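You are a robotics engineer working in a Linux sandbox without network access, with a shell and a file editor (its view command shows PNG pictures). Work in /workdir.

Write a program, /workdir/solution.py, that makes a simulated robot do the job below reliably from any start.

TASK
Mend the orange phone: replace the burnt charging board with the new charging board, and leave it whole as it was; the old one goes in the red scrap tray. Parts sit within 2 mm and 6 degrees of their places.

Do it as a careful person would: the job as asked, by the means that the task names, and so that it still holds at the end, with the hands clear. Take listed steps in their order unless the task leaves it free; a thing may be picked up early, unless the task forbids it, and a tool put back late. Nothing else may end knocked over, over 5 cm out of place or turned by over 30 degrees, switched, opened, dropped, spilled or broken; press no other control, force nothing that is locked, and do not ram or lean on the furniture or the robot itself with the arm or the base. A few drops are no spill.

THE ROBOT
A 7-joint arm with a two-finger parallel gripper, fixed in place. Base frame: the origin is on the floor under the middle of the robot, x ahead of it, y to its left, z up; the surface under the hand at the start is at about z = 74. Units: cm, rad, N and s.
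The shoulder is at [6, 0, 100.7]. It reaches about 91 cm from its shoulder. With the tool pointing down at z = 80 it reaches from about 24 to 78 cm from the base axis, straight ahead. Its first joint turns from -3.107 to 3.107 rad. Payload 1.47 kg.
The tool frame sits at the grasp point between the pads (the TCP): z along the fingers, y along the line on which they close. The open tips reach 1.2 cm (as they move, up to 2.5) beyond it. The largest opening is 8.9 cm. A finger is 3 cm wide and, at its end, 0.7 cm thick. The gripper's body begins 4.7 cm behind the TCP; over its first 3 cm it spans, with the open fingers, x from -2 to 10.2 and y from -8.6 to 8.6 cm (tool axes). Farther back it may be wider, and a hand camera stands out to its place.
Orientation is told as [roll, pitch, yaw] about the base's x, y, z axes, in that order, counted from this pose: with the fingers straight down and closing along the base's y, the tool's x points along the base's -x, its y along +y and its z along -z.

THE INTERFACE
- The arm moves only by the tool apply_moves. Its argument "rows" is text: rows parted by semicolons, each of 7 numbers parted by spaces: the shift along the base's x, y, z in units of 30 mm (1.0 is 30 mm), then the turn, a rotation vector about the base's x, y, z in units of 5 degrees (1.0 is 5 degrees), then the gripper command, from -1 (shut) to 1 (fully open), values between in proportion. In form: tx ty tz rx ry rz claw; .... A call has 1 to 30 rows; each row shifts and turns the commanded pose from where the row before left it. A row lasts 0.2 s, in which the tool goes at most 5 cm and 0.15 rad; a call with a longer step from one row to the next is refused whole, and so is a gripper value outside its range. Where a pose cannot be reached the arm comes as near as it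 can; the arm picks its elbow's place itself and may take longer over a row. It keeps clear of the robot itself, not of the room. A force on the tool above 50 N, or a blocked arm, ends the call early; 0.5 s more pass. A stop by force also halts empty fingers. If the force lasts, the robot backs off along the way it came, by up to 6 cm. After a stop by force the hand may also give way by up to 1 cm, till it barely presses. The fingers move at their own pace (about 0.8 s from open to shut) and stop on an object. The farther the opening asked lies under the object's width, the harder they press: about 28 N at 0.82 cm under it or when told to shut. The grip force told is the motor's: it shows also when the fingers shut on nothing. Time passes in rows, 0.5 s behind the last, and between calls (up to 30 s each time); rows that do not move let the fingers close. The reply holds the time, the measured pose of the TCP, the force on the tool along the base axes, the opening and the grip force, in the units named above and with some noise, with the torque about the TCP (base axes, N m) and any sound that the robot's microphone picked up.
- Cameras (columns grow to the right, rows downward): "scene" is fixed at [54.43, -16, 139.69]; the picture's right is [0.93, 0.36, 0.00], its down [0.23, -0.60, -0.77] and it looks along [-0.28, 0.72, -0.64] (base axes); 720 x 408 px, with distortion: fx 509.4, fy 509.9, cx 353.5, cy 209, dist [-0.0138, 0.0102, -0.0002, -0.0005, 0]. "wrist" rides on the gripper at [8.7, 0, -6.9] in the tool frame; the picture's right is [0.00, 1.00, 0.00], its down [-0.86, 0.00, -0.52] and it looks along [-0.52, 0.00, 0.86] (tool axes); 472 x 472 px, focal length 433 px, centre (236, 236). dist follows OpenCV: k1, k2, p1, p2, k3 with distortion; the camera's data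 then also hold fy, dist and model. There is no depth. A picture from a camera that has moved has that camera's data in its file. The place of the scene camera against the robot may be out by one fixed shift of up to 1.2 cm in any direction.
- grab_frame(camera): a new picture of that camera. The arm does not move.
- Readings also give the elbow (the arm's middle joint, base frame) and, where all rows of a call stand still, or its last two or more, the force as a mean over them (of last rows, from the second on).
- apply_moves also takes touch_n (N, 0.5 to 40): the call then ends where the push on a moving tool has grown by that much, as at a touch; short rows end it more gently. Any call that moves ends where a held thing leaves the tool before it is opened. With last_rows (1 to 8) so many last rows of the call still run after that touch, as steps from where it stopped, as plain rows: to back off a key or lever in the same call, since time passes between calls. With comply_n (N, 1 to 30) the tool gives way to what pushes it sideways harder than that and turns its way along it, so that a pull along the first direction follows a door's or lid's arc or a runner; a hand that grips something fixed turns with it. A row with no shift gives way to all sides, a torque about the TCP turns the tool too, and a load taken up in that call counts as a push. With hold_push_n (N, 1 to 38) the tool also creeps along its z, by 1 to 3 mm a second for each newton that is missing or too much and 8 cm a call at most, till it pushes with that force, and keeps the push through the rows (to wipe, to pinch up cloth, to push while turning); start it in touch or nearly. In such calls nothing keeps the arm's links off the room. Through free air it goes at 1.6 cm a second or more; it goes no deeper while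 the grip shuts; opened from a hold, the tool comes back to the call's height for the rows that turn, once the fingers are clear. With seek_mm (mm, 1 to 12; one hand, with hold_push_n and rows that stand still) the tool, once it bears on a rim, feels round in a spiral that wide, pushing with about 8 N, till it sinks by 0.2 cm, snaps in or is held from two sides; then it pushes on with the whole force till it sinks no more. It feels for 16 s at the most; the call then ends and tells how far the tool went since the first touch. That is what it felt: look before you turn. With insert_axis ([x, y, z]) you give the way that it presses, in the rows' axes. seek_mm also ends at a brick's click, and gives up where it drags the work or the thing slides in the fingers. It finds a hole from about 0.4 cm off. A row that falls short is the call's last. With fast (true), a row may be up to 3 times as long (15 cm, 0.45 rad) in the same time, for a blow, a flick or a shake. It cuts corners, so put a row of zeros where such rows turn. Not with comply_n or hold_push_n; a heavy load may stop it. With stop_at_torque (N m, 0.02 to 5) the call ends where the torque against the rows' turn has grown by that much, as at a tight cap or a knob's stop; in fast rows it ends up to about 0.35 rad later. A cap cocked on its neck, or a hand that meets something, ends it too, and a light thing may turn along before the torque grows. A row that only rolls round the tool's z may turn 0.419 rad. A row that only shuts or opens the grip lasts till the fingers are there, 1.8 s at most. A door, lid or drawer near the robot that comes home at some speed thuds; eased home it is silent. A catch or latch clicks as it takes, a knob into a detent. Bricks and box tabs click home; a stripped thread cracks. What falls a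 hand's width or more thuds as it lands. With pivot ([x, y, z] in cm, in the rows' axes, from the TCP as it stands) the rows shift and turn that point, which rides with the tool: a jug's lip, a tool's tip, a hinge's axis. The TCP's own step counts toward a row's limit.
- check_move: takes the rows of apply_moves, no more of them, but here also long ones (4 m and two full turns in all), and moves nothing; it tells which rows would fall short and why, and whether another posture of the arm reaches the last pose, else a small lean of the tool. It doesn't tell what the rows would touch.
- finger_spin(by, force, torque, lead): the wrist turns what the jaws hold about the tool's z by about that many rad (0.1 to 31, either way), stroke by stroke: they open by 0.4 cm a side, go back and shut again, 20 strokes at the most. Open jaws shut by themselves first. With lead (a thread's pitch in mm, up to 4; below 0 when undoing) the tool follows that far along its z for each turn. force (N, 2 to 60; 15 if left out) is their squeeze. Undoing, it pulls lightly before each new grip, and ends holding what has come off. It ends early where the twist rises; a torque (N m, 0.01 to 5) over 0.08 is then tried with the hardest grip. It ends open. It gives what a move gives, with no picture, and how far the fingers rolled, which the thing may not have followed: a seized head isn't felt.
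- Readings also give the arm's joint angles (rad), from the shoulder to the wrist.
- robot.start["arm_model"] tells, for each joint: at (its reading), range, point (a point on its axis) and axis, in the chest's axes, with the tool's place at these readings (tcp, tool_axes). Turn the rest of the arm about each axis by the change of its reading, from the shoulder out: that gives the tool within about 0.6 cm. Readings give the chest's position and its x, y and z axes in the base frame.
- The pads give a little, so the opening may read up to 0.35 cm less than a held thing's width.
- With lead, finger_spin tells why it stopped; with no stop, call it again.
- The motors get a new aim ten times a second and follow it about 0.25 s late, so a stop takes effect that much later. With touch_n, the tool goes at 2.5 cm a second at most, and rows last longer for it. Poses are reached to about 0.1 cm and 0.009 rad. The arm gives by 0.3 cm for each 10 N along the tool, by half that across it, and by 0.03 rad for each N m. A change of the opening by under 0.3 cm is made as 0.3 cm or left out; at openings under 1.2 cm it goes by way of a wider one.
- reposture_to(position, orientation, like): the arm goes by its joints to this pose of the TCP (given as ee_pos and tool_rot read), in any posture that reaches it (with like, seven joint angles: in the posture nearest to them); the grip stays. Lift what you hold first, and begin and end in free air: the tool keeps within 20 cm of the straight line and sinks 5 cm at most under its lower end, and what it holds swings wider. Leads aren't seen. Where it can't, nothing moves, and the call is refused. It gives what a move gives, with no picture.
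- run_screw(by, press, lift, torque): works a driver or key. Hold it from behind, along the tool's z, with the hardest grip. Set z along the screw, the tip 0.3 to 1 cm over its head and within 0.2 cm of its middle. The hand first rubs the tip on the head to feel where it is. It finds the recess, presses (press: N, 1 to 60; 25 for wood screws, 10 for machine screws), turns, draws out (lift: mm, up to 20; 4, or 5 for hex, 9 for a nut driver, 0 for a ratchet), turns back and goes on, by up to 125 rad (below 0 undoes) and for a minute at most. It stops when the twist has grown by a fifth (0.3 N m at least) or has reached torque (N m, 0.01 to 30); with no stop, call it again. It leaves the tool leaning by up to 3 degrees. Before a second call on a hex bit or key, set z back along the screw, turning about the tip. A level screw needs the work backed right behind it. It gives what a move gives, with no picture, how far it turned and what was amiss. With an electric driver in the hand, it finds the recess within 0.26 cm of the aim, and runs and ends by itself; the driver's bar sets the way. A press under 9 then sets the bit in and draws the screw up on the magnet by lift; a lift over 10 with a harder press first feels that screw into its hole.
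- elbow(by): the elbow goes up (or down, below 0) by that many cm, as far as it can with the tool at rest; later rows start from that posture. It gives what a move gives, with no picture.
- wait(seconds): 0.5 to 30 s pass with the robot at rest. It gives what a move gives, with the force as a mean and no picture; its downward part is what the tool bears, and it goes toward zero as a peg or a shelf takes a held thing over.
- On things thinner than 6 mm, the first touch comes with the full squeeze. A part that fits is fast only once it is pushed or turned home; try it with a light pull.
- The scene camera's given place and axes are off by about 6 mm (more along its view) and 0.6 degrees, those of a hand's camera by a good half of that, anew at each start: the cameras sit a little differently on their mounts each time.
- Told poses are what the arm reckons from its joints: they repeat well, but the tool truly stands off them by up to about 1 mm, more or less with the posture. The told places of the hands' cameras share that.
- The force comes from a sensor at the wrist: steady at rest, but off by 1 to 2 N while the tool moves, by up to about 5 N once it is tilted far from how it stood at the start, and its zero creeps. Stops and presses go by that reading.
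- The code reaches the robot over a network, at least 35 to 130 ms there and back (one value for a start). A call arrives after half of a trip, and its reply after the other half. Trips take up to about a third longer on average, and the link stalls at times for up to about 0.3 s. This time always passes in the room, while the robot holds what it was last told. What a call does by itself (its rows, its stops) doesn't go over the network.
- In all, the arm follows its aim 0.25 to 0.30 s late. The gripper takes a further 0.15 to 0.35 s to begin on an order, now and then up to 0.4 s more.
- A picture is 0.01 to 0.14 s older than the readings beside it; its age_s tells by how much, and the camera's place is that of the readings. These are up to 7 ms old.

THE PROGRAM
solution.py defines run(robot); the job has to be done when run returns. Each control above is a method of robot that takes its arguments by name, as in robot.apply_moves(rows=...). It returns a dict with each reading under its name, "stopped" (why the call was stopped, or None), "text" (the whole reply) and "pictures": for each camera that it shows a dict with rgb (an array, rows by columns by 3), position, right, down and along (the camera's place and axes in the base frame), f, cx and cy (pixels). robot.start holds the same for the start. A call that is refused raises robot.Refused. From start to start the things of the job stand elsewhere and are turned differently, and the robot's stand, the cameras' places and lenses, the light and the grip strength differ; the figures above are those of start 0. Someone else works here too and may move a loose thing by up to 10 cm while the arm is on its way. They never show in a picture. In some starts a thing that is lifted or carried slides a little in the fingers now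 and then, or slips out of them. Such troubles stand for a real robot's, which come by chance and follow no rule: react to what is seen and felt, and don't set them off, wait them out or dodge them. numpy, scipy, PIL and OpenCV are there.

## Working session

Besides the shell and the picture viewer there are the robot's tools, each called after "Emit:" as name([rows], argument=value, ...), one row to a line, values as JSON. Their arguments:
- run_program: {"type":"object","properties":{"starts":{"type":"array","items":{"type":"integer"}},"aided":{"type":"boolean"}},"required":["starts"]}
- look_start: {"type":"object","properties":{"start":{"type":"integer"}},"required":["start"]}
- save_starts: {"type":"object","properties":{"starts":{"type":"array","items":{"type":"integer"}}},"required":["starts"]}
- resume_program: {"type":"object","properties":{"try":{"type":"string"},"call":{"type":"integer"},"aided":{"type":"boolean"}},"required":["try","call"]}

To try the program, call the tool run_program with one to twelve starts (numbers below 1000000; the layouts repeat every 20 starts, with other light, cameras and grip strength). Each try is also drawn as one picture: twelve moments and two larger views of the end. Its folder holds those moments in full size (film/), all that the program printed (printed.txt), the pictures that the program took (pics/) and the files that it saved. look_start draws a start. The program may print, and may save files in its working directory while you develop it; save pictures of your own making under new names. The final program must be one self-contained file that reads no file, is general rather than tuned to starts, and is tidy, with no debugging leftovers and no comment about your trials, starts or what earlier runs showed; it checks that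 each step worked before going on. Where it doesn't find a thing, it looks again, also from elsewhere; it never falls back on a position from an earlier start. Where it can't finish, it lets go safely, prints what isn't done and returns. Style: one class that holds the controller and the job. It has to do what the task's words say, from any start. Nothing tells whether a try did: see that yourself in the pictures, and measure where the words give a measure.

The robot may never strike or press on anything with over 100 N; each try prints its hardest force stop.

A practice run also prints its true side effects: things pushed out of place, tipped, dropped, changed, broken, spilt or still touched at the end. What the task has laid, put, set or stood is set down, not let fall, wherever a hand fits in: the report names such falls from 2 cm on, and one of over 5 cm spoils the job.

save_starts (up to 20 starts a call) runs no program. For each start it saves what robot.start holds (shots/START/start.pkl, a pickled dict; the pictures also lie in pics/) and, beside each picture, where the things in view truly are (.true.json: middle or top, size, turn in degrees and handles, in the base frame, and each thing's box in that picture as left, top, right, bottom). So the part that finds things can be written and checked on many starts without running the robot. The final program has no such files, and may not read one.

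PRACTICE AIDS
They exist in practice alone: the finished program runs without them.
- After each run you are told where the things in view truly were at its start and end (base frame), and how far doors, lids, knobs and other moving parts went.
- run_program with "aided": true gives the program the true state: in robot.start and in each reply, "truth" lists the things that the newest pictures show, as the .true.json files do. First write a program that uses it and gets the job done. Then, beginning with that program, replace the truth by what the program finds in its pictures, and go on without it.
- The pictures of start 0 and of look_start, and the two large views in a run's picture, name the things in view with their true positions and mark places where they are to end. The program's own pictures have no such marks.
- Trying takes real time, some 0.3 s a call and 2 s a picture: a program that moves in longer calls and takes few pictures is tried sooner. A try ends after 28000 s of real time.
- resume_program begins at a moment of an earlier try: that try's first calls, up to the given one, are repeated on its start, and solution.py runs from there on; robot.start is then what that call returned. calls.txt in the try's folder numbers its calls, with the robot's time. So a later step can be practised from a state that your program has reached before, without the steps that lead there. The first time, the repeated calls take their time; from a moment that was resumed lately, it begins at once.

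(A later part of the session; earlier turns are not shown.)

```bash
cd /workdir && cat dev/debug.py dev/build.sh dev/vt.py dev/vt2.py dev/ov.py dev/mont.py dev/fs.py; ls runs
```

```text
# ======== practice harness
import pickle, sys, traceback
_fit = fit
def _s(p):
    v = vector_of(p); return f"[{v[0]:.2f} {v[1]:.2f} {v[2]:.2f}] yaw {np.degrees(yaw_of(p)):.1f} tilt {np.degrees(tilt_of(p)):.1f}"
def _who(k=2):
    f = sys._getframe(k); names = []
    while f and len(names) < 4:
        if f.f_code.co_name not in ('look', 'look_from', 'follow', 'move', '<listcomp>', 'persist', 'run', 'apply_moves', 'action', 'mend', '<lambda>'): names.append(f.f_code.co_name)
        if f.f_code.co_name == 'mend': break
        f = f.f_back
    return '<'.join(names)
def fit(item, views, guess, slack, *a, **k):
    r = _fit(item, views, guess, slack, *a, **k)
    w = _who()
    if not w.startswith(('best_fit', 'spot_phone')):
        F = r if isinstance(r, Fit) else r[0]
        print(f"   fit {w} {item.name}: {_s(F.pose)} q {F.quality:.2f} shown {F.shown:.2f}", '' if F is r else vector_of(r[1]).round(4))
    return r
class _Robot:
    def __init__(s, r): s.r = r; s.start = r.start; s.Refused = r.Refused; s.n = 0; s.job = None; s.prev = {}
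    def __getattr__(s, name):
        def call(**k):
            s.n += 1
            o = getattr(s.r, name)(**k)
            if name == 'grab_frame':
                P = dict(o['pictures'][k['camera']]); j = s.job
                P.update(truth=o.get('truth'), ee_pos=j.reading['ee_pos'], tool_rot=j.reading['tool_rot'], w=j.reading['grip_width'], who=_who(), mount=j.mount, jig=j.jig,
                         held=j.held.name if j.held else None, grip=j.grip, places=dict(j.places), camera=k['camera'])
                pickle.dump(P, open(f'p{s.n:03d}.pkl', 'wb'))
                print(f"{s.n} PIC {_who()}")
                for t in o.get('truth') or []:
                    key = (t.get('centre'), t['yaw'], t.get('tilt'))
                    if s.prev.get(t['name']) != key and 'centre' in t: print('        TRUE', t['name'], *key, t.get('foot_top_z'))
                    s.prev[t['name']] = key
            else:
                w = _who()
                if o['stopped'] or o.get('heard') or not w.startswith(('settle', 'travel')):
                    print(f"{s.n} t{o['clock']:.0f} {w} {o['ee_pos']} tip {o['ee_pos'][2] - tip_reach(o['grip_width']):.2f} F {o['contact_force']} w {o['grip_width']} ff {o['finger_force']} q7 {o['joint angles'][6]:.1f}",
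                          o.get('heard') or '', ('TOUCH' if 'changed by as much' in o['stopped'] else o['stopped']) if o['stopped'] else '')
            return o
        return call
class _Job(PhoneMender):
    def best_fit(self, item, *a, **k):
        F = super().best_fit(item, *a, **k)
        if F.pose is not None and not _who().startswith('spot_phone'): print(f"   best {item.name}: {_s(F.pose)} q {F.quality:.2f} shown {F.shown:.2f}")
        return F
def run(robot):
    r = _Robot(robot); r.job = _Job(r)
    try: r.job.mend()
    except Exception: traceback.print_exc(file=sys.stdout)
    print('END table', r.job.table, 'calls', r.n)
#!/bin/sh
cd /workdir
if [ "$1" = dbg ]; then cat dev/vision.py dev/job.py dev/debug.py > solution.py; else cat dev/vision.py dev/job.py > solution.py; fi
python3 -c "import ast;ast.parse(open('solution.py').read())" && wc -l solution.py
import sys,pickle,time,glob; sys.path.insert(0,'dev')
from vision import *
def toolpose(P):
    T=np.eye(4); T[:3,:3]=Rotation.from_euler('xyz',P['tool_rot']).as_matrix()@np.diag([-1.,1,-1]); T[:3,3]=P['ee_pos']; return T
def load(f,mount=np.eye(4)):
    P=pickle.load(open(f,'rb')); v=view_of(P); v=v._replace(pose=v.pose@mount)
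    return without_fingers(v,toolpose(P)@np.diag([1.,-1,-1,1]),P['w'])
def draw(item,v,pose,sc=2,im=None):
    if im is None:
        im=np.clip(v.image*(0.6+0.4*v.clear[...,None])+40*(1-v.clear[...,None]),0,255).astype(np.uint8)[...,::-1].copy(); im=cv2.resize(im,None,fx=sc,fy=sc,interpolation=cv2.INTER_CUBIC)
    pts,px,ac,found,ins=match_edges(item,v,pose,2)
    p=project(v,place(pose,pts)); miss=((p-px)*ac).sum(1)
    for q,f,m,i in zip(p,found,miss,ins):
        if i: cv2.circle(im,tuple(np.round((q+0.5)*sc-0.5).astype(int)),1,(0,255,0) if f and abs(m)<1 else (0,0,255),-1)
    return im
def s(F): 
    v=vector_of(F.pose); return f'{v[:3].round(3)} yaw {np.degrees(yaw_of(F.pose)):.2f} tilt {np.degrees(tilt_of(F.pose)):.1f} q {F.quality:.2f} shown {F.shown:.2f}'
if __name__=='__main__':
    fs=['002_start7/ph0','002_start7/ph2','004_start7/ph0','004_start7/in0','004_start7/in2','004_start7/cgrip','003_start7/held']
    V=[load(f'runs/{f}.pkl') for f in fs]
    t=time.time(); F,M=fit(JIG,V,pose_of(47,14,74),[1,1,0.02,0,0,0.1],[.5,.5,.5,.01,.01,.01],reaches=(24,16,10,6,4,2,2)); print(s(F),vector_of(M).round(4),time.time()-t)
    np.save('dev/m7.npy',M)
    T=[('004_start7/ph0',COVER,(47,14,76.55)),('004_start7/cover',COVER,(44,28,74)),('004_start7/cgrip',COVER,(47,14,76.55)),('004_start7/in0',FRAME,(47,14,76.55)),('007_start7/f3',FRAME,(33,22,74)),('006_start7/f1',FRAME,(47,14,76.55)),
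       ('008_start7/t0',SPEAKER,(33,12,74)),('007_start7/s1',SPEAKER,(42,14,76.97)),('007_start7/s4',SPEAKER,(42,14,76.97)),('002_start7/bd',BOARD,(43,1,75.1)),('008_start7/t6',BOARD,(43,1,75.1)),('009_start7/t8',BOARD,(42,14,77.9)),('010_start7/u0',BOARD,(42,14,76.65)),
       ('007_start7/s5',BURNT,(42,14,76.65)),('008_start7/t3',BURNT,(51,41,74.4)),('008_start7/t3',TRAY,(51,41,74))]
    ims=[]
    for f,item,spot in T:
        v=load(f'runs/{f}.pkl',M); t=time.time()
        C=candidates(item,v,spot,8); t1=time.time()-t
        Fs=[fit(item,[v],c,[1,1,0.02,0,0,0.2]) for c in C]
        B=max(Fs,key=lambda F:F.quality)
        B2=fit(item,[v],B.pose,[1,1,1,.2,.2,.2],reaches=(3,2,2))
        print(f,item.name,s(B),[round(float(F.quality),2) for F in Fs],'%.1f %.1f'%(t1,time.time()-t)); print('      free',s(B2))
        ims.append(draw(item,v,B.pose,1))
    cv2.imwrite('pics/a.png',np.vstack([np.hstack(ims[i:i+4]) for i in range(0,16,4)]))
from vt import *
import json
def truth(k):
    T={}
    for f in glob.glob(f'shots/{k}/pics/*.true.json'):
        d=json.load(open(f))
        for t in (d if isinstance(d,list) else d.get('things',[])): T[t['name']]=t
    return T
if __name__=='__main__':
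    M=np.load('dev/m7.npy')
    T=truth(7); print(T['red scrap tray'])
    v=load('runs/008_start7/t3.pkl',M)
    t=T['red scrap tray']
    P=pose_of(t['centre'][0],t['centre'][1],74,rz=np.radians(t['yaw']+90))
    F=fit(TRAY,[v],P,[1,1,0.02,0,0,0.2]); print(s(F), v.pose[:3,3])
    cv2.imwrite('pics/a.png',np.hstack([draw(TRAY,v,P),draw(TRAY,v,F.pose)]))
    for k in range(20):
        T=truth(k); c=T['orange back cover']; a=np.radians(c['yaw']+90); Ph=pose_of(c['centre'][0],c['centre'][1],74,rz=a)
        out=[]
        for n in ('phone leaflet','red scrap tray','new charging board','ribbed parts rest'):
            t=T.get(n)
            if t: out.append(f"{n[:9]} {offset(Ph,pose_of(*t['centre']))[:2].round(1)} {t['yaw']-c['yaw']:.0f}")
        print(k,c['centre'][:2],round(np.degrees(a)),*out,sep=' | ')
"""ov.py out scale cols  file:ITEM[:x,y,z,yaw] ... overlay of a model at the true (or given) pose"""
from vt import *
import vision
NAMES={'COVER':'orange back cover','FRAME':'inner frame','SPEAKER':'loudspeaker','BOARD':'new charging board','BURNT':'burnt charging board','TRAY':'red scrap tray'}
def true_pose(P,key):
    for t in P['truth']:
        if t['name']==NAMES[key]:
            return pose_of(t['centre'][0],t['centre'][1],t['foot_top_z'][0],rz=np.radians(t['yaw']+90))
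if __name__=='__main__':
    ims=[]; sc=float(sys.argv[2]); cols=int(sys.argv[3])
    for a in sys.argv[4:]:
        f,key,*rest=a.split(':'); P=pickle.load(open(f,'rb')); v=load(f,P['mount']); item=getattr(vision,key)
        if rest: x=[float(q) for q in rest[0].split(',')]; pose=pose_of(*x[:3],rz=np.radians(x[3]))
        else: pose=true_pose(P,key)
        ims.append(draw(item,v,pose,sc))
    while len(ims)%cols: ims.append(np.zeros_like(ims[0]))
    cv2.imwrite(sys.argv[1],np.vstack([np.hstack(ims[i:i+cols]) for i in range(0,len(ims),cols)]))
import sys,pickle,cv2,numpy as np
out=sys.argv[1]; sc=float(sys.argv[2]); cols=int(sys.argv[3]); ims=[]
for f in sys.argv[4:]:
    im=pickle.load(open(f,'rb'))['rgb'][...,::-1].copy() if f.endswith('pkl') else cv2.imread(f)
    im=cv2.resize(im,None,fx=sc,fy=sc,interpolation=cv2.INTER_CUBIC if sc>1 else cv2.INTER_AREA)
    cv2.putText(im,f.split('/')[-1][:-4],(5,20),0,0.6,(0,255,255),2)
    ims.append(im)
H=max(i.shape[0] for i in ims);W=max(i.shape[1] for i in ims)
ims=[cv2.copyMakeBorder(i,0,H-i.shape[0],0,W-i.shape[1],cv2.BORDER_CONSTANT) for i in ims]
while len(ims)%cols: ims.append(np.zeros_like(ims[0]))
cv2.imwrite(out,np.vstack([np.hstack(ims[i:i+cols]) for i in range(0,len(ims),cols)]))
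from vt import *
ims=[]
for r in sorted(glob.glob('runs/018_*')):
    fs=[(f,pickle.load(open(f,'rb'))) for f in sorted(glob.glob(r+'/p*.pkl'))]
    f,P=[x for x in fs if x[1]['who'].startswith('free_spot')][1]
    v=load(f,P['mount']); image,clear=top_view(v,P['jig']@pose_of(-8,10),17,20,0.25)
    colour=np.log(image+10); change=colour-np.median(colour[clear],axis=0); shade=change.mean(2)
    chroma=np.linalg.norm(change-shade[...,None],axis=2); g=np.hypot(*np.gradient(cv2.GaussianBlur(shade,(0,0),0.7)))
    col=[image[...,::-1]*(0.6+0.4*clear[...,None]),np.dstack([chroma/0.15*128]*3),np.dstack([(g>0.1)*255,(g>0.06)*255,(g>0.04)*255])]
    ims.append(np.vstack(col))
cv2.imwrite('pics/a.png',cv2.resize(np.clip(np.hstack(ims),0,255).astype(np.uint8),None,fx=2,fy=2,interpolation=0))
002_start7
003_start7
004_start7
005_start7
006_start7
007_start7
008_start7
009_start7
010_start7
011_start7
012_start7
013_start7
014_start7
015_start0
015_start1
015_start7
016_start0
017_start1
018_start0
018_start1
018_start2
018_start3
018_start4
018_start5
```

View /workdir/start0/pics/000_scene.png

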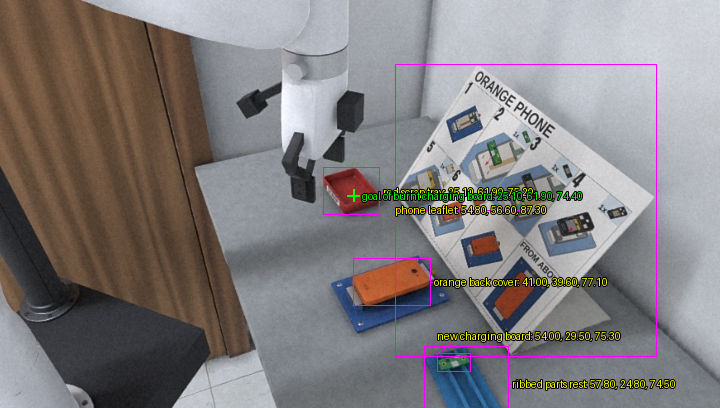

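```bash
cd /workdir && ls runs/018_start1 | head -60; cat runs/018_start1/printed.txt | head -230
```

```text
calls.txt
film
film.png
p003.pkl
p005.pkl
p007.pkl
p009.pkl
p011.pkl
p018.pkl
p020.pkl
p023.pkl
p029.pkl
p031.pkl
p039.pkl
p041.pkl
p043.pkl
p047.pkl
p049.pkl
p057.pkl
p059.pkl
p062.pkl
p066.pkl
p068.pkl
p076.pkl
p078.pkl
p080.pkl
p082.pkl
p085.pkl
p087.pkl
p090.pkl
p096.pkl
p098.pkl
p102.pkl
p105.pkl
p107.pkl
p111.pkl
p116.pkl
p126.pkl
p134.pkl
p136.pkl
p138.pkl
p142.pkl
p144.pkl
p148.pkl
p152.pkl
p166.pkl
p172.pkl
p174.pkl
p176.pkl
p180.pkl
p182.pkl
p186.pkl
p200.pkl
p202.pkl
p204.pkl
p207.pkl
p209.pkl
p213.pkl
p229.pkl
pics
3 PIC survey
        TRUE new charging board [44.1, -5.6, 75.3] 19.0 0 [75.1, 75.4]
        TRUE inner frame [47.0, 4.0, 77.0] -90.0 0 [76.6, 77.5]
        TRUE orange back cover [47.0, 4.0, 77.1] -90.0 0 [76.6, 77.6]
        TRUE ribbed parts rest [46.1, -11.3, 74.5] -71.0 0 [74.0, 75.1]
        TRUE phone leaflet [70.7, 2.0, 87.3] -93.0 0 [74.0, 100.5]
        TRUE red scrap tray [51.5, 31.0, 75.2] -87.0 0 [74.0, 76.5]
5 PIC survey
7 PIC survey
9 PIC survey
11 PIC survey
13 t23 lower<survey [46.71, 3.77, 80.05] tip 77.60 F [-0.6, -0.1, 1.1] w 3.46 ff 0.2 q7 0.1  
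14 t24 lower<survey [46.7, 3.77, 80.05] tip 77.60 F [-0.5, 0.1, 0.6] w 3.46 ff 0.0 q7 0.1  TOUCH
16 t27 set_fingers<survey [46.7, 3.7, 81.54] tip 80.32 F [-0.1, 0.1, 0.0] w 8.86 ff 0.0 q7 0.1  
   fit survey phone in its jig: [46.91 4.00 73.97] yaw -0.3 tilt 0.0 q 0.96 shown 0.96 [-0.2595  0.1094 -0.1165  0.0054 -0.0036  0.0028]
18 PIC free_spot<take_out
20 PIC measure<locate<pick<take_out
   fit measure<locate<pick<take_out back cover: [46.88 3.98 76.42] yaw -0.4 tilt 0.0 q 0.91 shown 1.00 
   fit measure<locate<pick<take_out back cover: [46.91 3.98 76.51] yaw -0.4 tilt 0.0 q 0.90 shown 1.00 
23 PIC pick<take_out
   fit pick<take_out back cover: [46.92 3.98 76.48] yaw -0.4 tilt 0.0 q 0.98 shown 1.00 
24 t37 lower<pick<take_out [46.87, 4.03, 78.93] tip 77.21 F [-0.1, 0.1, -0.1] w 7.46 ff 0.0 q7 0.1  
28 t42 set_fingers<pick<take_out [46.91, 4.04, 78.75] tip 76.65 F [-0.3, 2.2, 0.7] w 5.95 ff 25.7 q7 0.1  
29 PIC check_grip<pick<take_out
   fit check_grip<pick<take_out back cover: [46.90 3.98 76.50] yaw -0.3 tilt 0.0 q 0.93 shown 0.65 
30 t44 lift<pick<take_out [46.91, 3.96, 80.33] tip 78.23 F [-0.2, 0.0, -0.2] w 5.95 ff 25.3 q7 0.1 pop 
31 PIC check_grip<pick<take_out
        TRUE orange back cover [47.0, 3.9, 78.6] -90.0 0 [78.1, 79.2]
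   fit check_grip<pick<take_out back cover: [46.88 3.89 78.07] yaw -0.5 tilt 0.1 q 0.88 shown 0.65 
34 t50 lower<set_down<take_out [45.99, 15.05, 76.69] tip 74.58 F [-0.1, 0.0, -0.3] w 5.92 ff 25.0 q7 0.4  
35 t52 lower<set_down<take_out [46.01, 15.06, 76.41] tip 74.30 F [-0.4, -0.1, 0.3] w 5.92 ff 26.1 q7 0.4  TOUCH
36 t53 set_fingers<release<set_down<take_out [46.01, 15.06, 76.41] tip 74.70 F [-0.4, -0.1, -0.2] w 7.49 ff 0.1 q7 0.4  
37 t55 release<set_down<take_out [45.97, 15.06, 80.56] tip 78.85 F [-0.3, 0.0, -0.2] w 7.49 ff 0.0 q7 0.4  
39 PIC free_spot<take_out
        TRUE white battery [46.2, 4.0, 77.2] -90.0 0 [76.9, 77.5]
        TRUE orange back cover [46.1, 15.0, 74.5] -91.0 0 [74.0, 75.1]
41 PIC measure<locate<pick<take_out
   fit measure<locate<pick<take_out inner frame: [46.84 3.97 76.43] yaw -0.2 tilt 0.0 q 0.95 shown 1.00 
   fit measure<locate<pick<take_out inner frame: [46.89 3.97 76.52] yaw -0.3 tilt 0.0 q 0.88 shown 1.00 
43 PIC pick<take_out
   fit pick<take_out inner frame: [46.87 4.00 76.51] yaw -0.2 tilt 0.0 q 0.83 shown 1.00 
44 t64 lower<pick<take_out [46.87, 4.01, 78.73] tip 76.87 F [-0.3, 0.0, 0.0] w 6.96 ff 0.0 q7 0.1  
46 t66 set_fingers<pick<take_out [46.87, 4.02, 78.81] tip 76.64 F [-0.7, 1.2, 0.1] w 5.6 ff 24.1 q7 0.1  
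47 PIC check_grip<pick<take_out
   fit check_grip<pick<take_out inner frame: [46.86 3.99 76.51] yaw -0.2 tilt 0.0 q 0.83 shown 0.87 
48 t68 lift<pick<take_out [46.9, 4.01, 80.4] tip 78.23 F [-0.3, 0.0, -0.6] w 5.6 ff 24.7 q7 0.1 pop 
49 PIC check_grip<pick<take_out
        TRUE white battery [46.2, 4.0, 78.7] -90.0 0 [78.4, 79.1]
        TRUE inner frame [47.0, 4.0, 78.6] -90.0 0 [78.1, 79.1]
   fit check_grip<pick<take_out inner frame: [46.94 3.96 78.10] yaw -0.2 tilt 0.3 q 0.82 shown 0.86 
52 t74 lower<set_down<take_out [40.44, 23.34, 76.75] tip 74.58 F [-0.5, 0.1, -0.6] w 5.6 ff 24.5 q7 0.7  
53 t77 lower<set_down<take_out [40.47, 23.35, 76.3] tip 74.13 F [-0.2, 0.1, 0.0] w 5.6 ff 24.5 q7 0.7  TOUCH
54 t78 set_fingers<release<set_down<take_out [40.47, 23.35, 76.3] tip 74.46 F [-0.3, 0.2, 0.0] w 7.03 ff 0.1 q7 0.7  
55 t80 release<set_down<take_out [40.43, 23.28, 80.59] tip 78.75 F [-0.2, 0.1, -0.3] w 7.03 ff 0.1 q7 0.6  
57 PIC free_spot<take_out
        TRUE loudspeaker [42.4, 4.0, 77.2] -90.0 0 [77.0, 77.3]
        TRUE white battery [39.8, 23.3, 74.6] -90.0 0 [74.3, 74.9]
        TRUE inner frame [40.6, 23.3, 74.5] -90.0 0 [74.0, 74.9]
        TRUE burnt charging board [42.4, 4.0, 76.8] -90.0 0 [76.6, 77.0]
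59 PIC measure<locate<pick<take_out
   fit measure<locate<pick<take_out loudspeaker: [42.28 3.97 76.99] yaw 0.1 tilt 0.0 q 0.69 shown 1.00 
   fit measure<locate<pick<take_out loudspeaker: [42.25 3.97 76.95] yaw 0.1 tilt 0.0 q 0.70 shown 1.00 
62 PIC pick<take_out
   fit pick<take_out loudspeaker: [42.30 3.98 76.95] yaw -0.5 tilt 0.0 q 0.88 shown 1.00 
63 t89 lower<pick<take_out [42.19, 3.97, 79.17] tip 76.93 F [-0.2, 0.0, -0.2] w 5.21 ff 0.3 q7 0.1  
65 t91 set_fingers<pick<take_out [42.21, 3.98, 79.34] tip 76.96 F [-0.2, 1.6, 1.1] w 4.2 ff 22.4 q7 0.1  
66 PIC check_grip<pick<take_out
        TRUE loudspeaker [42.4, 3.9, 77.2] -90.0 0 [77.0, 77.4]
   fit check_grip<pick<take_out loudspeaker: [42.28 3.92 76.94] yaw -0.2 tilt 0.0 q 0.85 shown 0.84 
67 t93 lift<pick<take_out [42.23, 3.95, 80.56] tip 78.18 F [-0.1, 0.0, -0.1] w 4.2 ff 22.1 q7 0.1  
68 PIC check_grip<pick<take_out
        TRUE loudspeaker [42.4, 3.9, 78.4] -90.0 0 [78.2, 78.6]
   fit check_grip<pick<take_out loudspeaker: [42.27 3.89 78.16] yaw -0.1 tilt 0.1 q 0.90 shown 0.84 
71 t98 lower<set_down<take_out [35.35, 4.1, 76.93] tip 74.55 F [-0.2, 0.1, -0.3] w 4.2 ff 22.5 q7 0.1  
72 t101 lower<set_down<take_out [35.34, 4.09, 76.37] tip 73.99 F [-0.1, 0.0, 0.2] w 4.2 ff 22.7 q7 0.1  TOUCH
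73 t102 set_fingers<release<set_down<take_out [35.33, 4.09, 76.37] tip 74.13 F [-0.3, 0.1, -0.2] w 5.21 ff 0.0 q7 0.1  
74 t104 release<set_down<take_out [35.32, 4.09, 80.61] tip 78.37 F [-0.2, 0.0, -0.1] w 5.21 ff 0.0 q7 0.1  
76 PIC sightings<locate<scrap
   best scrap tray: [51.46 30.94 74.18] yaw -177.4 tilt 0.0 q 0.98 shown 1.00
78 PIC measure<locate<scrap
   fit measure<locate<scrap scrap tray: [51.37 31.05 74.12] yaw -177.3 tilt 0.0 q 0.79 shown 1.00 
   fit measure<locate<scrap scrap tray: [51.48 31.01 73.98] yaw -177.3 tilt 0.0 q 0.63 shown 1.00 
80 PIC measure<locate<pick<scrap
        TRUE loudspeaker [35.5, 4.1, 74.2] -90.0 0 [74.0, 74.3]
   fit measure<locate<pick<scrap burnt charging board: [42.28 4.01 76.59] yaw -0.3 tilt 0.0 q 0.75 shown 1.00 
   fit measure<locate<pick<scrap burnt charging board: [42.30 4.01 76.62] yaw -0.3 tilt 0.0 q 0.75 shown 1.00 
82 PIC pick<scrap
   fit pick<scrap burnt charging board: [42.25 3.97 76.62] yaw -0.4 tilt 0.0 q 0.74 shown 1.00 
83 t122 lower<pick<scrap [42.29, 3.96, 78.93] tip 76.72 F [-0.5, 0.0, -0.2] w 5.39 ff 0.1 q7 0.1  
84 t124 set_fingers<pick<scrap [42.3, 4.0, 78.96] tip 76.63 F [-0.5, 1.5, 0.5] w 4.58 ff 22.4 q7 0.1  
85 PIC check_grip<pick<scrap
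        TRUE burnt charging board [42.4, 3.9, 76.8] -90.0 0 [76.6, 77.0]
   fit check_grip<pick<scrap burnt charging board: [42.25 3.93 76.63] yaw -0.4 tilt 0.0 q 0.74 shown 0.85 
86 t126 lift<pick<scrap [42.32, 3.99, 80.48] tip 78.15 F [-0.2, 0.0, -0.2] w 4.58 ff 22.6 q7 0.1  
87 PIC check_grip<pick<scrap
        TRUE burnt charging board [42.4, 3.9, 78.3] -90.0 0 [78.1, 78.5]
   fit check_grip<pick<scrap burnt charging board: [42.27 3.91 78.14] yaw -0.2 tilt 0.1 q 0.83 shown 0.83 
90 PIC scrap
        TRUE burnt charging board [51.6, 30.9, 78.2] 93.0 0 [78.0, 78.4]
   fit scrap scrap tray: [51.47 31.01 73.98] yaw -177.3 tilt 0.0 q 0.75 shown 0.74 
91 t136 lower<set_down<scrap [51.54, 30.98, 77.25] tip 74.92 F [-0.4, 0.2, 0.0] w 4.58 ff 22.6 q7 -2.2  
92 t138 lower<set_down<scrap [51.6, 30.99, 76.76] tip 74.43 F [-0.5, 0.1, -0.1] w 4.58 ff 22.7 q7 -2.2  TOUCH
93 t139 set_fingers<release<set_down<scrap [51.51, 30.95, 76.77] tip 74.56 F [-0.4, 0.2, 0.0] w 5.39 ff 0.0 q7 -2.2  
94 t141 release<set_down<scrap [51.49, 30.93, 80.52] tip 78.31 F [-0.4, 0.0, -0.2] w 5.39 ff 0.0 q7 -2.2  
96 PIC sightings<locate<pick<put_on_pins
   best new charging board: [43.98 -5.54 74.88] yaw 108.9 tilt 0.0 q 0.92 shown 1.00
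98 PIC measure<locate<pick<put_on_pins
   fit measure<locate<pick<put_on_pins new charging board: [44.11 -5.63 75.00] yaw 108.9 tilt 0.0 q 0.87 shown 1.00 
   fit measure<locate<pick<put_on_pins new charging board: [44.09 -5.59 75.07] yaw 108.9 tilt 0.0 q 0.86 shown 1.00 
102 PIC pick<put_on_pins
   fit pick<put_on_pins new charging board: [44.12 -5.60 75.07] yaw 109.0 tilt 0.0 q 0.93 shown 1.00 
103 t159 lower<pick<put_on_pins [44.16, -5.58, 77.22] tip 75.01 F [-0.3, 0.3, 0.0] w 5.39 ff 0.1 q7 -2.0  
104 t160 set_fingers<pick<put_on_pins [44.15, -5.58, 77.18] tip 74.85 F [-0.4, 0.2, 0.2] w 4.58 ff 21.9 q7 -2.0  
105 PIC check_grip<pick<put_on_pins
        TRUE new charging board [44.2, -5.6, 75.3] 19.0 1 [75.1, 75.5]
   fit check_grip<pick<put_on_pins new charging board: [44.20 -5.61 75.07] yaw 108.0 tilt 0.0 q 0.89 shown 0.88 
106 t163 lift<pick<put_on_pins [44.12, -5.59, 80.25] tip 77.92 F [-0.3, 0.0, -0.1] w 4.58 ff 22.7 q7 -2.0  
107 PIC check_grip<pick<put_on_pins
        TRUE new charging board [44.2, -5.6, 78.4] 19.0 1 [78.1, 78.6]
   fit check_grip<pick<put_on_pins new charging board: [44.18 -5.63 78.14] yaw 107.9 tilt 0.1 q 0.90 shown 0.88 
111 PIC check_grip<put_on_pins
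        TRUE new charging board [42.4, 4.0, 77.8] -89.0 1 [77.6, 78.1]
   fit check_grip<put_on_pins new charging board: [42.21 3.97 77.59] yaw -0.3 tilt 0.3 q 0.77 shown 0.88 
114 t172 lower<put_on_pins [42.43, 4.06, 79.39] tip 77.06 F [-0.4, -0.2, 0.2] w 4.58 ff 22.3 q7 0.1  TOUCH
116 PIC check_grip<put_on_pins
        TRUE new charging board [42.6, 4.0, 77.9] -89.0 1 [77.6, 78.1]
   fit check_grip<put_on_pins new charging board: [42.39 4.00 77.62] yaw -0.2 tilt 0.3 q 0.80 shown 0.88 
124 t182 lower<put_on_pins [42.48, 4.03, 79.39] tip 77.06 F [-0.3, -0.6, 0.3] w 4.58 ff 22.3 q7 0.1  TOUCH
126 PIC check_grip<put_on_pins
        TRUE new charging board [42.4, 4.0, 77.8] -90.0 1 [77.6, 78.1]
   fit check_grip<put_on_pins new charging board: [42.23 4.01 77.60] yaw -0.8 tilt 0.2 q 0.77 shown 0.88 
130 t189 lower<put_on_pins [42.27, 4.06, 78.97] tip 76.64 F [-0.3, -0.1, 0.2] w 4.58 ff 22.5 q7 0.1  TOUCH
131 t190 set_fingers<release<put_on_pins [42.27, 4.05, 78.97] tip 76.76 F [-0.2, -0.2, 0.0] w 5.39 ff 0.1 q7 0.1  
132 t191 release<put_on_pins [42.27, 4.05, 80.58] tip 78.37 F [-0.5, 0.2, 0.1] w 5.39 ff 0.0 q7 0.1  
134 PIC measure<locate<put_on_pins
        TRUE new charging board [42.4, 4.0, 76.8] -89.0 0 [76.6, 77.0]
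   fit measure<locate<put_on_pins new charging board: [42.21 4.01 76.51] yaw 0.4 tilt 0.0 q 0.77 shown 1.00 
   fit measure<locate<put_on_pins new charging board: [42.28 4.01 76.62] yaw 0.3 tilt 0.0 q 0.77 shown 1.00 
136 PIC measure<locate<pick<put_on_pins
   fit measure<locate<pick<put_on_pins loudspeaker: [35.40 4.03 73.91] yaw -0.2 tilt 0.0 q 1.00 shown 1.00 
   fit measure<locate<pick<put_on_pins loudspeaker: [35.43 4.03 73.97] yaw -0.2 tilt 0.0 q 1.00 shown 1.00 
138 PIC pick<put_on_pins
   fit pick<put_on_pins loudspeaker: [35.39 4.06 73.97] yaw -0.2 tilt 0.0 q 1.00 shown 1.00 
139 t198 lower<pick<put_on_pins [35.44, 4.03, 76.32] tip 74.08 F [-0.3, -0.2, 0.0] w 5.21 ff 0.0 q7 0.0  
141 t200 set_fingers<pick<put_on_pins [35.49, 4.04, 76.37] tip 73.99 F [0.0, -0.3, 2.9] w 4.2 ff 22.8 q7 0.1  
142 PIC check_grip<pick<put_on_pins
        TRUE loudspeaker [35.5, 4.0, 74.2] -91.0 0 [74.0, 74.4]
   fit check_grip<pick<put_on_pins loudspeaker: [35.41 3.98 73.97] yaw -0.8 tilt 0.0 q 0.99 shown 0.84 
143 t204 lift<pick<put_on_pins [35.42, 4.08, 80.44] tip 78.06 F [-0.5, 0.2, -0.2] w 4.2 ff 22.4 q7 -0.0  
144 PIC check_grip<pick<put_on_pins
        TRUE loudspeaker [35.5, 4.1, 78.3] -91.0 0 [78.1, 78.4]
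   fit check_grip<pick<put_on_pins loudspeaker: [35.34 4.05 78.04] yaw -0.9 tilt 0.1 q 0.96 shown 0.84 
148 PIC check_grip<put_on_pins
        TRUE loudspeaker [42.4, 4.0, 77.8] -90.0 0 [77.6, 78.0]
   fit check_grip<put_on_pins loudspeaker: [42.31 4.02 77.57] yaw -0.4 tilt 0.2 q 0.77 shown 0.84 
150 t210 lower<put_on_pins [42.35, 4.05, 79.53] tip 77.15 F [-0.2, 0.3, 0.0] w 4.2 ff 22.3 q7 0.1  TOUCH
152 PIC check_grip<put_on_pins
   fit check_grip<put_on_pins loudspeaker: [42.28 4.02 77.57] yaw -0.3 tilt 0.1 q 0.74 shown 0.84 
164 t225 lower<put_on_pins [42.53, 4.09, 79.68] tip 77.30 F [-0.2, 0.1, 0.3] w 4.2 ff 22.7 q7 0.1  TOUCH
166 PIC check_grip<put_on_pins
        TRUE loudspeaker [42.4, 4.1, 77.8] -90.0 0 [77.6, 78.0]
   fit check_grip<put_on_pins loudspeaker: [42.30 4.06 77.57] yaw -0.3 tilt 0.3 q 0.78 shown 0.84 
168 t229 lower<put_on_pins [42.27, 4.02, 79.32] tip 76.94 F [0.0, 0.2, 0.3] w 4.2 ff 22.6 q7 0.1  TOUCH
169 t230 set_fingers<release<put_on_pins [42.26, 4.02, 79.32] tip 77.08 F [-0.1, 0.3, -0.1] w 5.21 ff 0.0 q7 0.1  
170 t231 release<put_on_pins [42.29, 4.02, 80.64] tip 78.40 F [0.0, 0.4, -0.2] w 5.21 ff 0.0 q7 0.1  
172 PIC measure<locate<put_on_pins
        TRUE loudspeaker [42.4, 4.0, 77.2] -90.0 0 [77.0, 77.3]
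   fit measure<locate<put_on_pins loudspeaker: [42.30 3.96 77.02] yaw -0.3 tilt 0.0 q 0.85 shown 1.00 
   fit measure<locate<put_on_pins loudspeaker: [42.26 3.96 76.95] yaw -0.4 tilt 0.0 q 0.85 shown 1.00 
174 PIC measure<locate<pick<clip_on
   fit measure<locate<pick<clip_on inner frame: [40.44 23.28 73.83] yaw -0.5 tilt 0.0 q 0.92 shown 1.00 
   fit measure<locate<pick<clip_on inner frame: [40.52 23.27 73.97] yaw -0.4 tilt 0.0 q 0.84 shown 1.00 
176 PIC pick<clip_on
   fit pick<clip_on inner frame: [40.49 23.31 73.95] yaw -0.5 tilt 0.0 q 0.88 shown 1.00 
177 t239 lower<pick<clip_on [40.45, 23.15, 76.25] tip 74.40 F [-0.2, 0.4, 0.2] w 7.0 ff 0.0 q7 0.8  
179 t241 set_fingers<pick<clip_on [40.58, 23.25, 76.28] tip 74.11 F [-0.3, 0.1, 0.4] w 5.6 ff 23.7 q7 0.8  
180 PIC check_grip<pick<clip_on
        TRUE white battery [39.8, 23.2, 74.6] -91.0 0 [74.3, 74.9]
        TRUE inner frame [40.6, 23.2, 74.5] -91.0 0 [74.0, 74.9]
   fit check_grip<pick<clip_on inner frame: [40.46 23.19 73.96] yaw -0.9 tilt 0.0 q 0.90 shown 0.87 
181 t245 lift<pick<clip_on [40.52, 23.23, 80.53] tip 78.36 F [-0.3, -0.1, -0.4] w 5.6 ff 23.5 q7 0.7  
182 PIC check_grip<pick<clip_on
        TRUE white battery [39.8, 23.2, 78.8] -91.0 0 [78.5, 79.1]
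        TRUE inner frame [40.6, 23.2, 78.7] -91.0 0 [78.2, 79.2]
   fit check_grip<pick<clip_on inner frame: [40.42 23.15 78.20] yaw -0.9 tilt 0.0 q 0.95 shown 0.87 
186 PIC check_grip<clip_on
        TRUE white battery [46.2, 3.9, 78.6] -90.0 0 [78.3, 78.9]
        TRUE inner frame [47.0, 4.0, 78.5] -90.0 0 [78.0, 79.0]
   fit check_grip<clip_on inner frame: [46.86 3.94 77.95] yaw -0.3 tilt 0.3 q 0.91 shown 0.87 
189 t252 lower<clip_on [47.07, 4.1, 79.68] tip 77.51 F [-0.2, 0.1, -0.6] w 5.6 ff 23.2 q7 0.2  
190 t255 lower<clip_on [47.01, 4.05, 78.97] tip 76.80 F [-0.9, -0.2, 0.5] w 5.6 ff 23.1 q7 0.2  TOUCH
191 t256 clip_on [47.01, 4.04, 78.95] tip 76.78 F [-1.1, 0.0, 2.4] w 5.6 ff 24.0 q7 0.2  
192 t256 clip_on [47.03, 4.04, 78.94] tip 76.77 F [-3.1, -0.1, 7.7] w 5.6 ff 23.8 q7 0.2  
193 t257 clip_on [47.01, 4.05, 78.94] tip 76.77 F [-2.0, -0.5, 9.1] w 5.6 ff 23.8 q7 0.2  
194 t258 clip_on [47.01, 4.05, 78.92] tip 76.75 F [-2.4, 0.3, 12.6] w 5.6 ff 23.5 q7 0.2  
195 t259 clip_on [46.94, 4.04, 78.81] tip 76.64 F [-1.0, -0.5, 12.6] w 5.6 ff 23.5 q7 0.2 snap 
196 t260 clip_on [46.95, 4.04, 78.81] tip 76.64 F [-2.3, -0.7, 1.2] w 5.6 ff 24.2 q7 0.2  
197 t262 set_fingers<release<clip_on [46.95, 4.04, 78.81] tip 76.97 F [-0.3, 0.2, 0.0] w 7.03 ff 0.0 q7 0.2  
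198 t263 release<clip_on [47.1, 4.15, 80.52] tip 78.68 F [-0.4, 0.3, -0.1] w 7.03 ff 0.0 q7 0.2  
200 PIC measure<locate<clip_on
        TRUE white battery [46.2, 4.0, 77.2] -90.0 0 [76.9, 77.5]
        TRUE inner frame [47.0, 4.0, 77.0] -90.0 0 [76.6, 77.5]
   fit measure<locate<clip_on inner frame: [46.86 3.98 76.42] yaw -0.4 tilt 0.0 q 0.88 shown 1.00 
   fit measure<locate<clip_on inner frame: [46.92 3.97 76.52] yaw -0.3 tilt 0.0 q 0.86 shown 1.00 
202 PIC measure<locate<pick<clip_on
   fit measure<locate<pick<clip_on back cover: [45.95 15.00 73.86] yaw -0.9 tilt 0.0 q 0.99 shown 1.00 
   fit measure<locate<pick<clip_on back cover: [45.98 15.00 73.96] yaw -1.0 tilt 0.0 q 0.99 shown 1.00 
204 PIC pick<clip_on
   fit pick<clip_on back cover: [45.98 15.01 73.94] yaw -1.0 tilt 0.0 q 0.98 shown 1.00 
205 t271 lower<pick<clip_on [46.0, 15.0, 76.21] tip 74.50 F [-0.2, 0.4, 0.2] w 7.49 ff 0.1 q7 0.6  
206 t272 set_fingers<pick<clip_on [45.99, 15.0, 76.22] tip 74.12 F [-0.1, 0.4, 0.4] w 5.95 ff 24.0 q7 0.6  
207 PIC check_grip<pick<clip_on
   fit check_grip<pick<clip_on back cover: [45.93 15.00 73.95] yaw -1.2 tilt 0.0 q 0.94 shown 0.65 
208 t276 lift<pick<clip_on [45.95, 15.03, 80.33] tip 78.23 F [-0.6, 0.1, 0.1] w 5.95 ff 24.5 q7 0.5  
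209 PIC check_grip<pick<clip_on
        TRUE orange back cover [46.1, 15.0, 78.7] -91.0 0 [78.1, 79.2]
   fit check_grip<pick<clip_on back cover: [45.93 15.00 78.05] yaw -1.2 tilt 0.0 q 0.94 shown 0.66 
213 PIC check_grip<clip_on
        TRUE orange back cover [47.0, 4.0, 78.4] -90.0 0 [77.8, 78.9]
   fit check_grip<clip_on back cover: [46.93 3.98 77.78] yaw -0.6 tilt 0.0 q 0.87 shown 0.66 
215 t281 lower<clip_on [46.98, 4.03, 79.6] tip 77.50 F [-1.2, -0.2, 2.6] w 5.95 ff 24.4 q7 0.2  
216 t284 lower<clip_on [46.94, 4.07, 78.91] tip 76.81 F [-0.4, 0.1, 0.5] w 5.95 ff 24.4 q7 0.2  TOUCH
217 t285 clip_on [46.94, 4.07, 78.91] tip 76.81 F [-1.2, 0.1, 2.5] w 5.95 ff 24.0 q7 0.2  
218 t286 clip_on [46.95, 4.07, 78.9] tip 76.80 F [-3.3, -0.2, 7.5] w 5.95 ff 24.4 q7 0.2  
219 t286 clip_on [46.94, 4.06, 78.9] tip 76.80 F [-0.4, 0.1, 7.9] w 5.95 ff 23.8 q7 0.2  
220 t287 clip_on [46.95, 4.06, 78.89] tip 76.79 F [-2.1, -0.1, 12.3] w 5.95 ff 24.7 q7 0.2  
221 t288 clip_on [46.95, 4.06, 78.89] tip 76.79 F [-3.4, -0.1, 14.8] w 5.95 ff 24.5 q7 0.2  
222 t289 clip_on [46.93, 4.06, 78.88] tip 76.78 F [-1.1, 0.4, 16.9] w 5.95 ff 24.6 q7 0.2  
223 t290 clip_on [46.93, 4.05, 78.87] tip 76.77 F [-2.0, 0.3, 19.4] w 5.95 ff 24.5 q7 0.2  
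224 t291 clip_on [46.91, 4.06, 78.76] tip 76.66 F [-2.5, -1.2, 21.7] w 5.95 ff 24.5 q7 0.2 snap 
```

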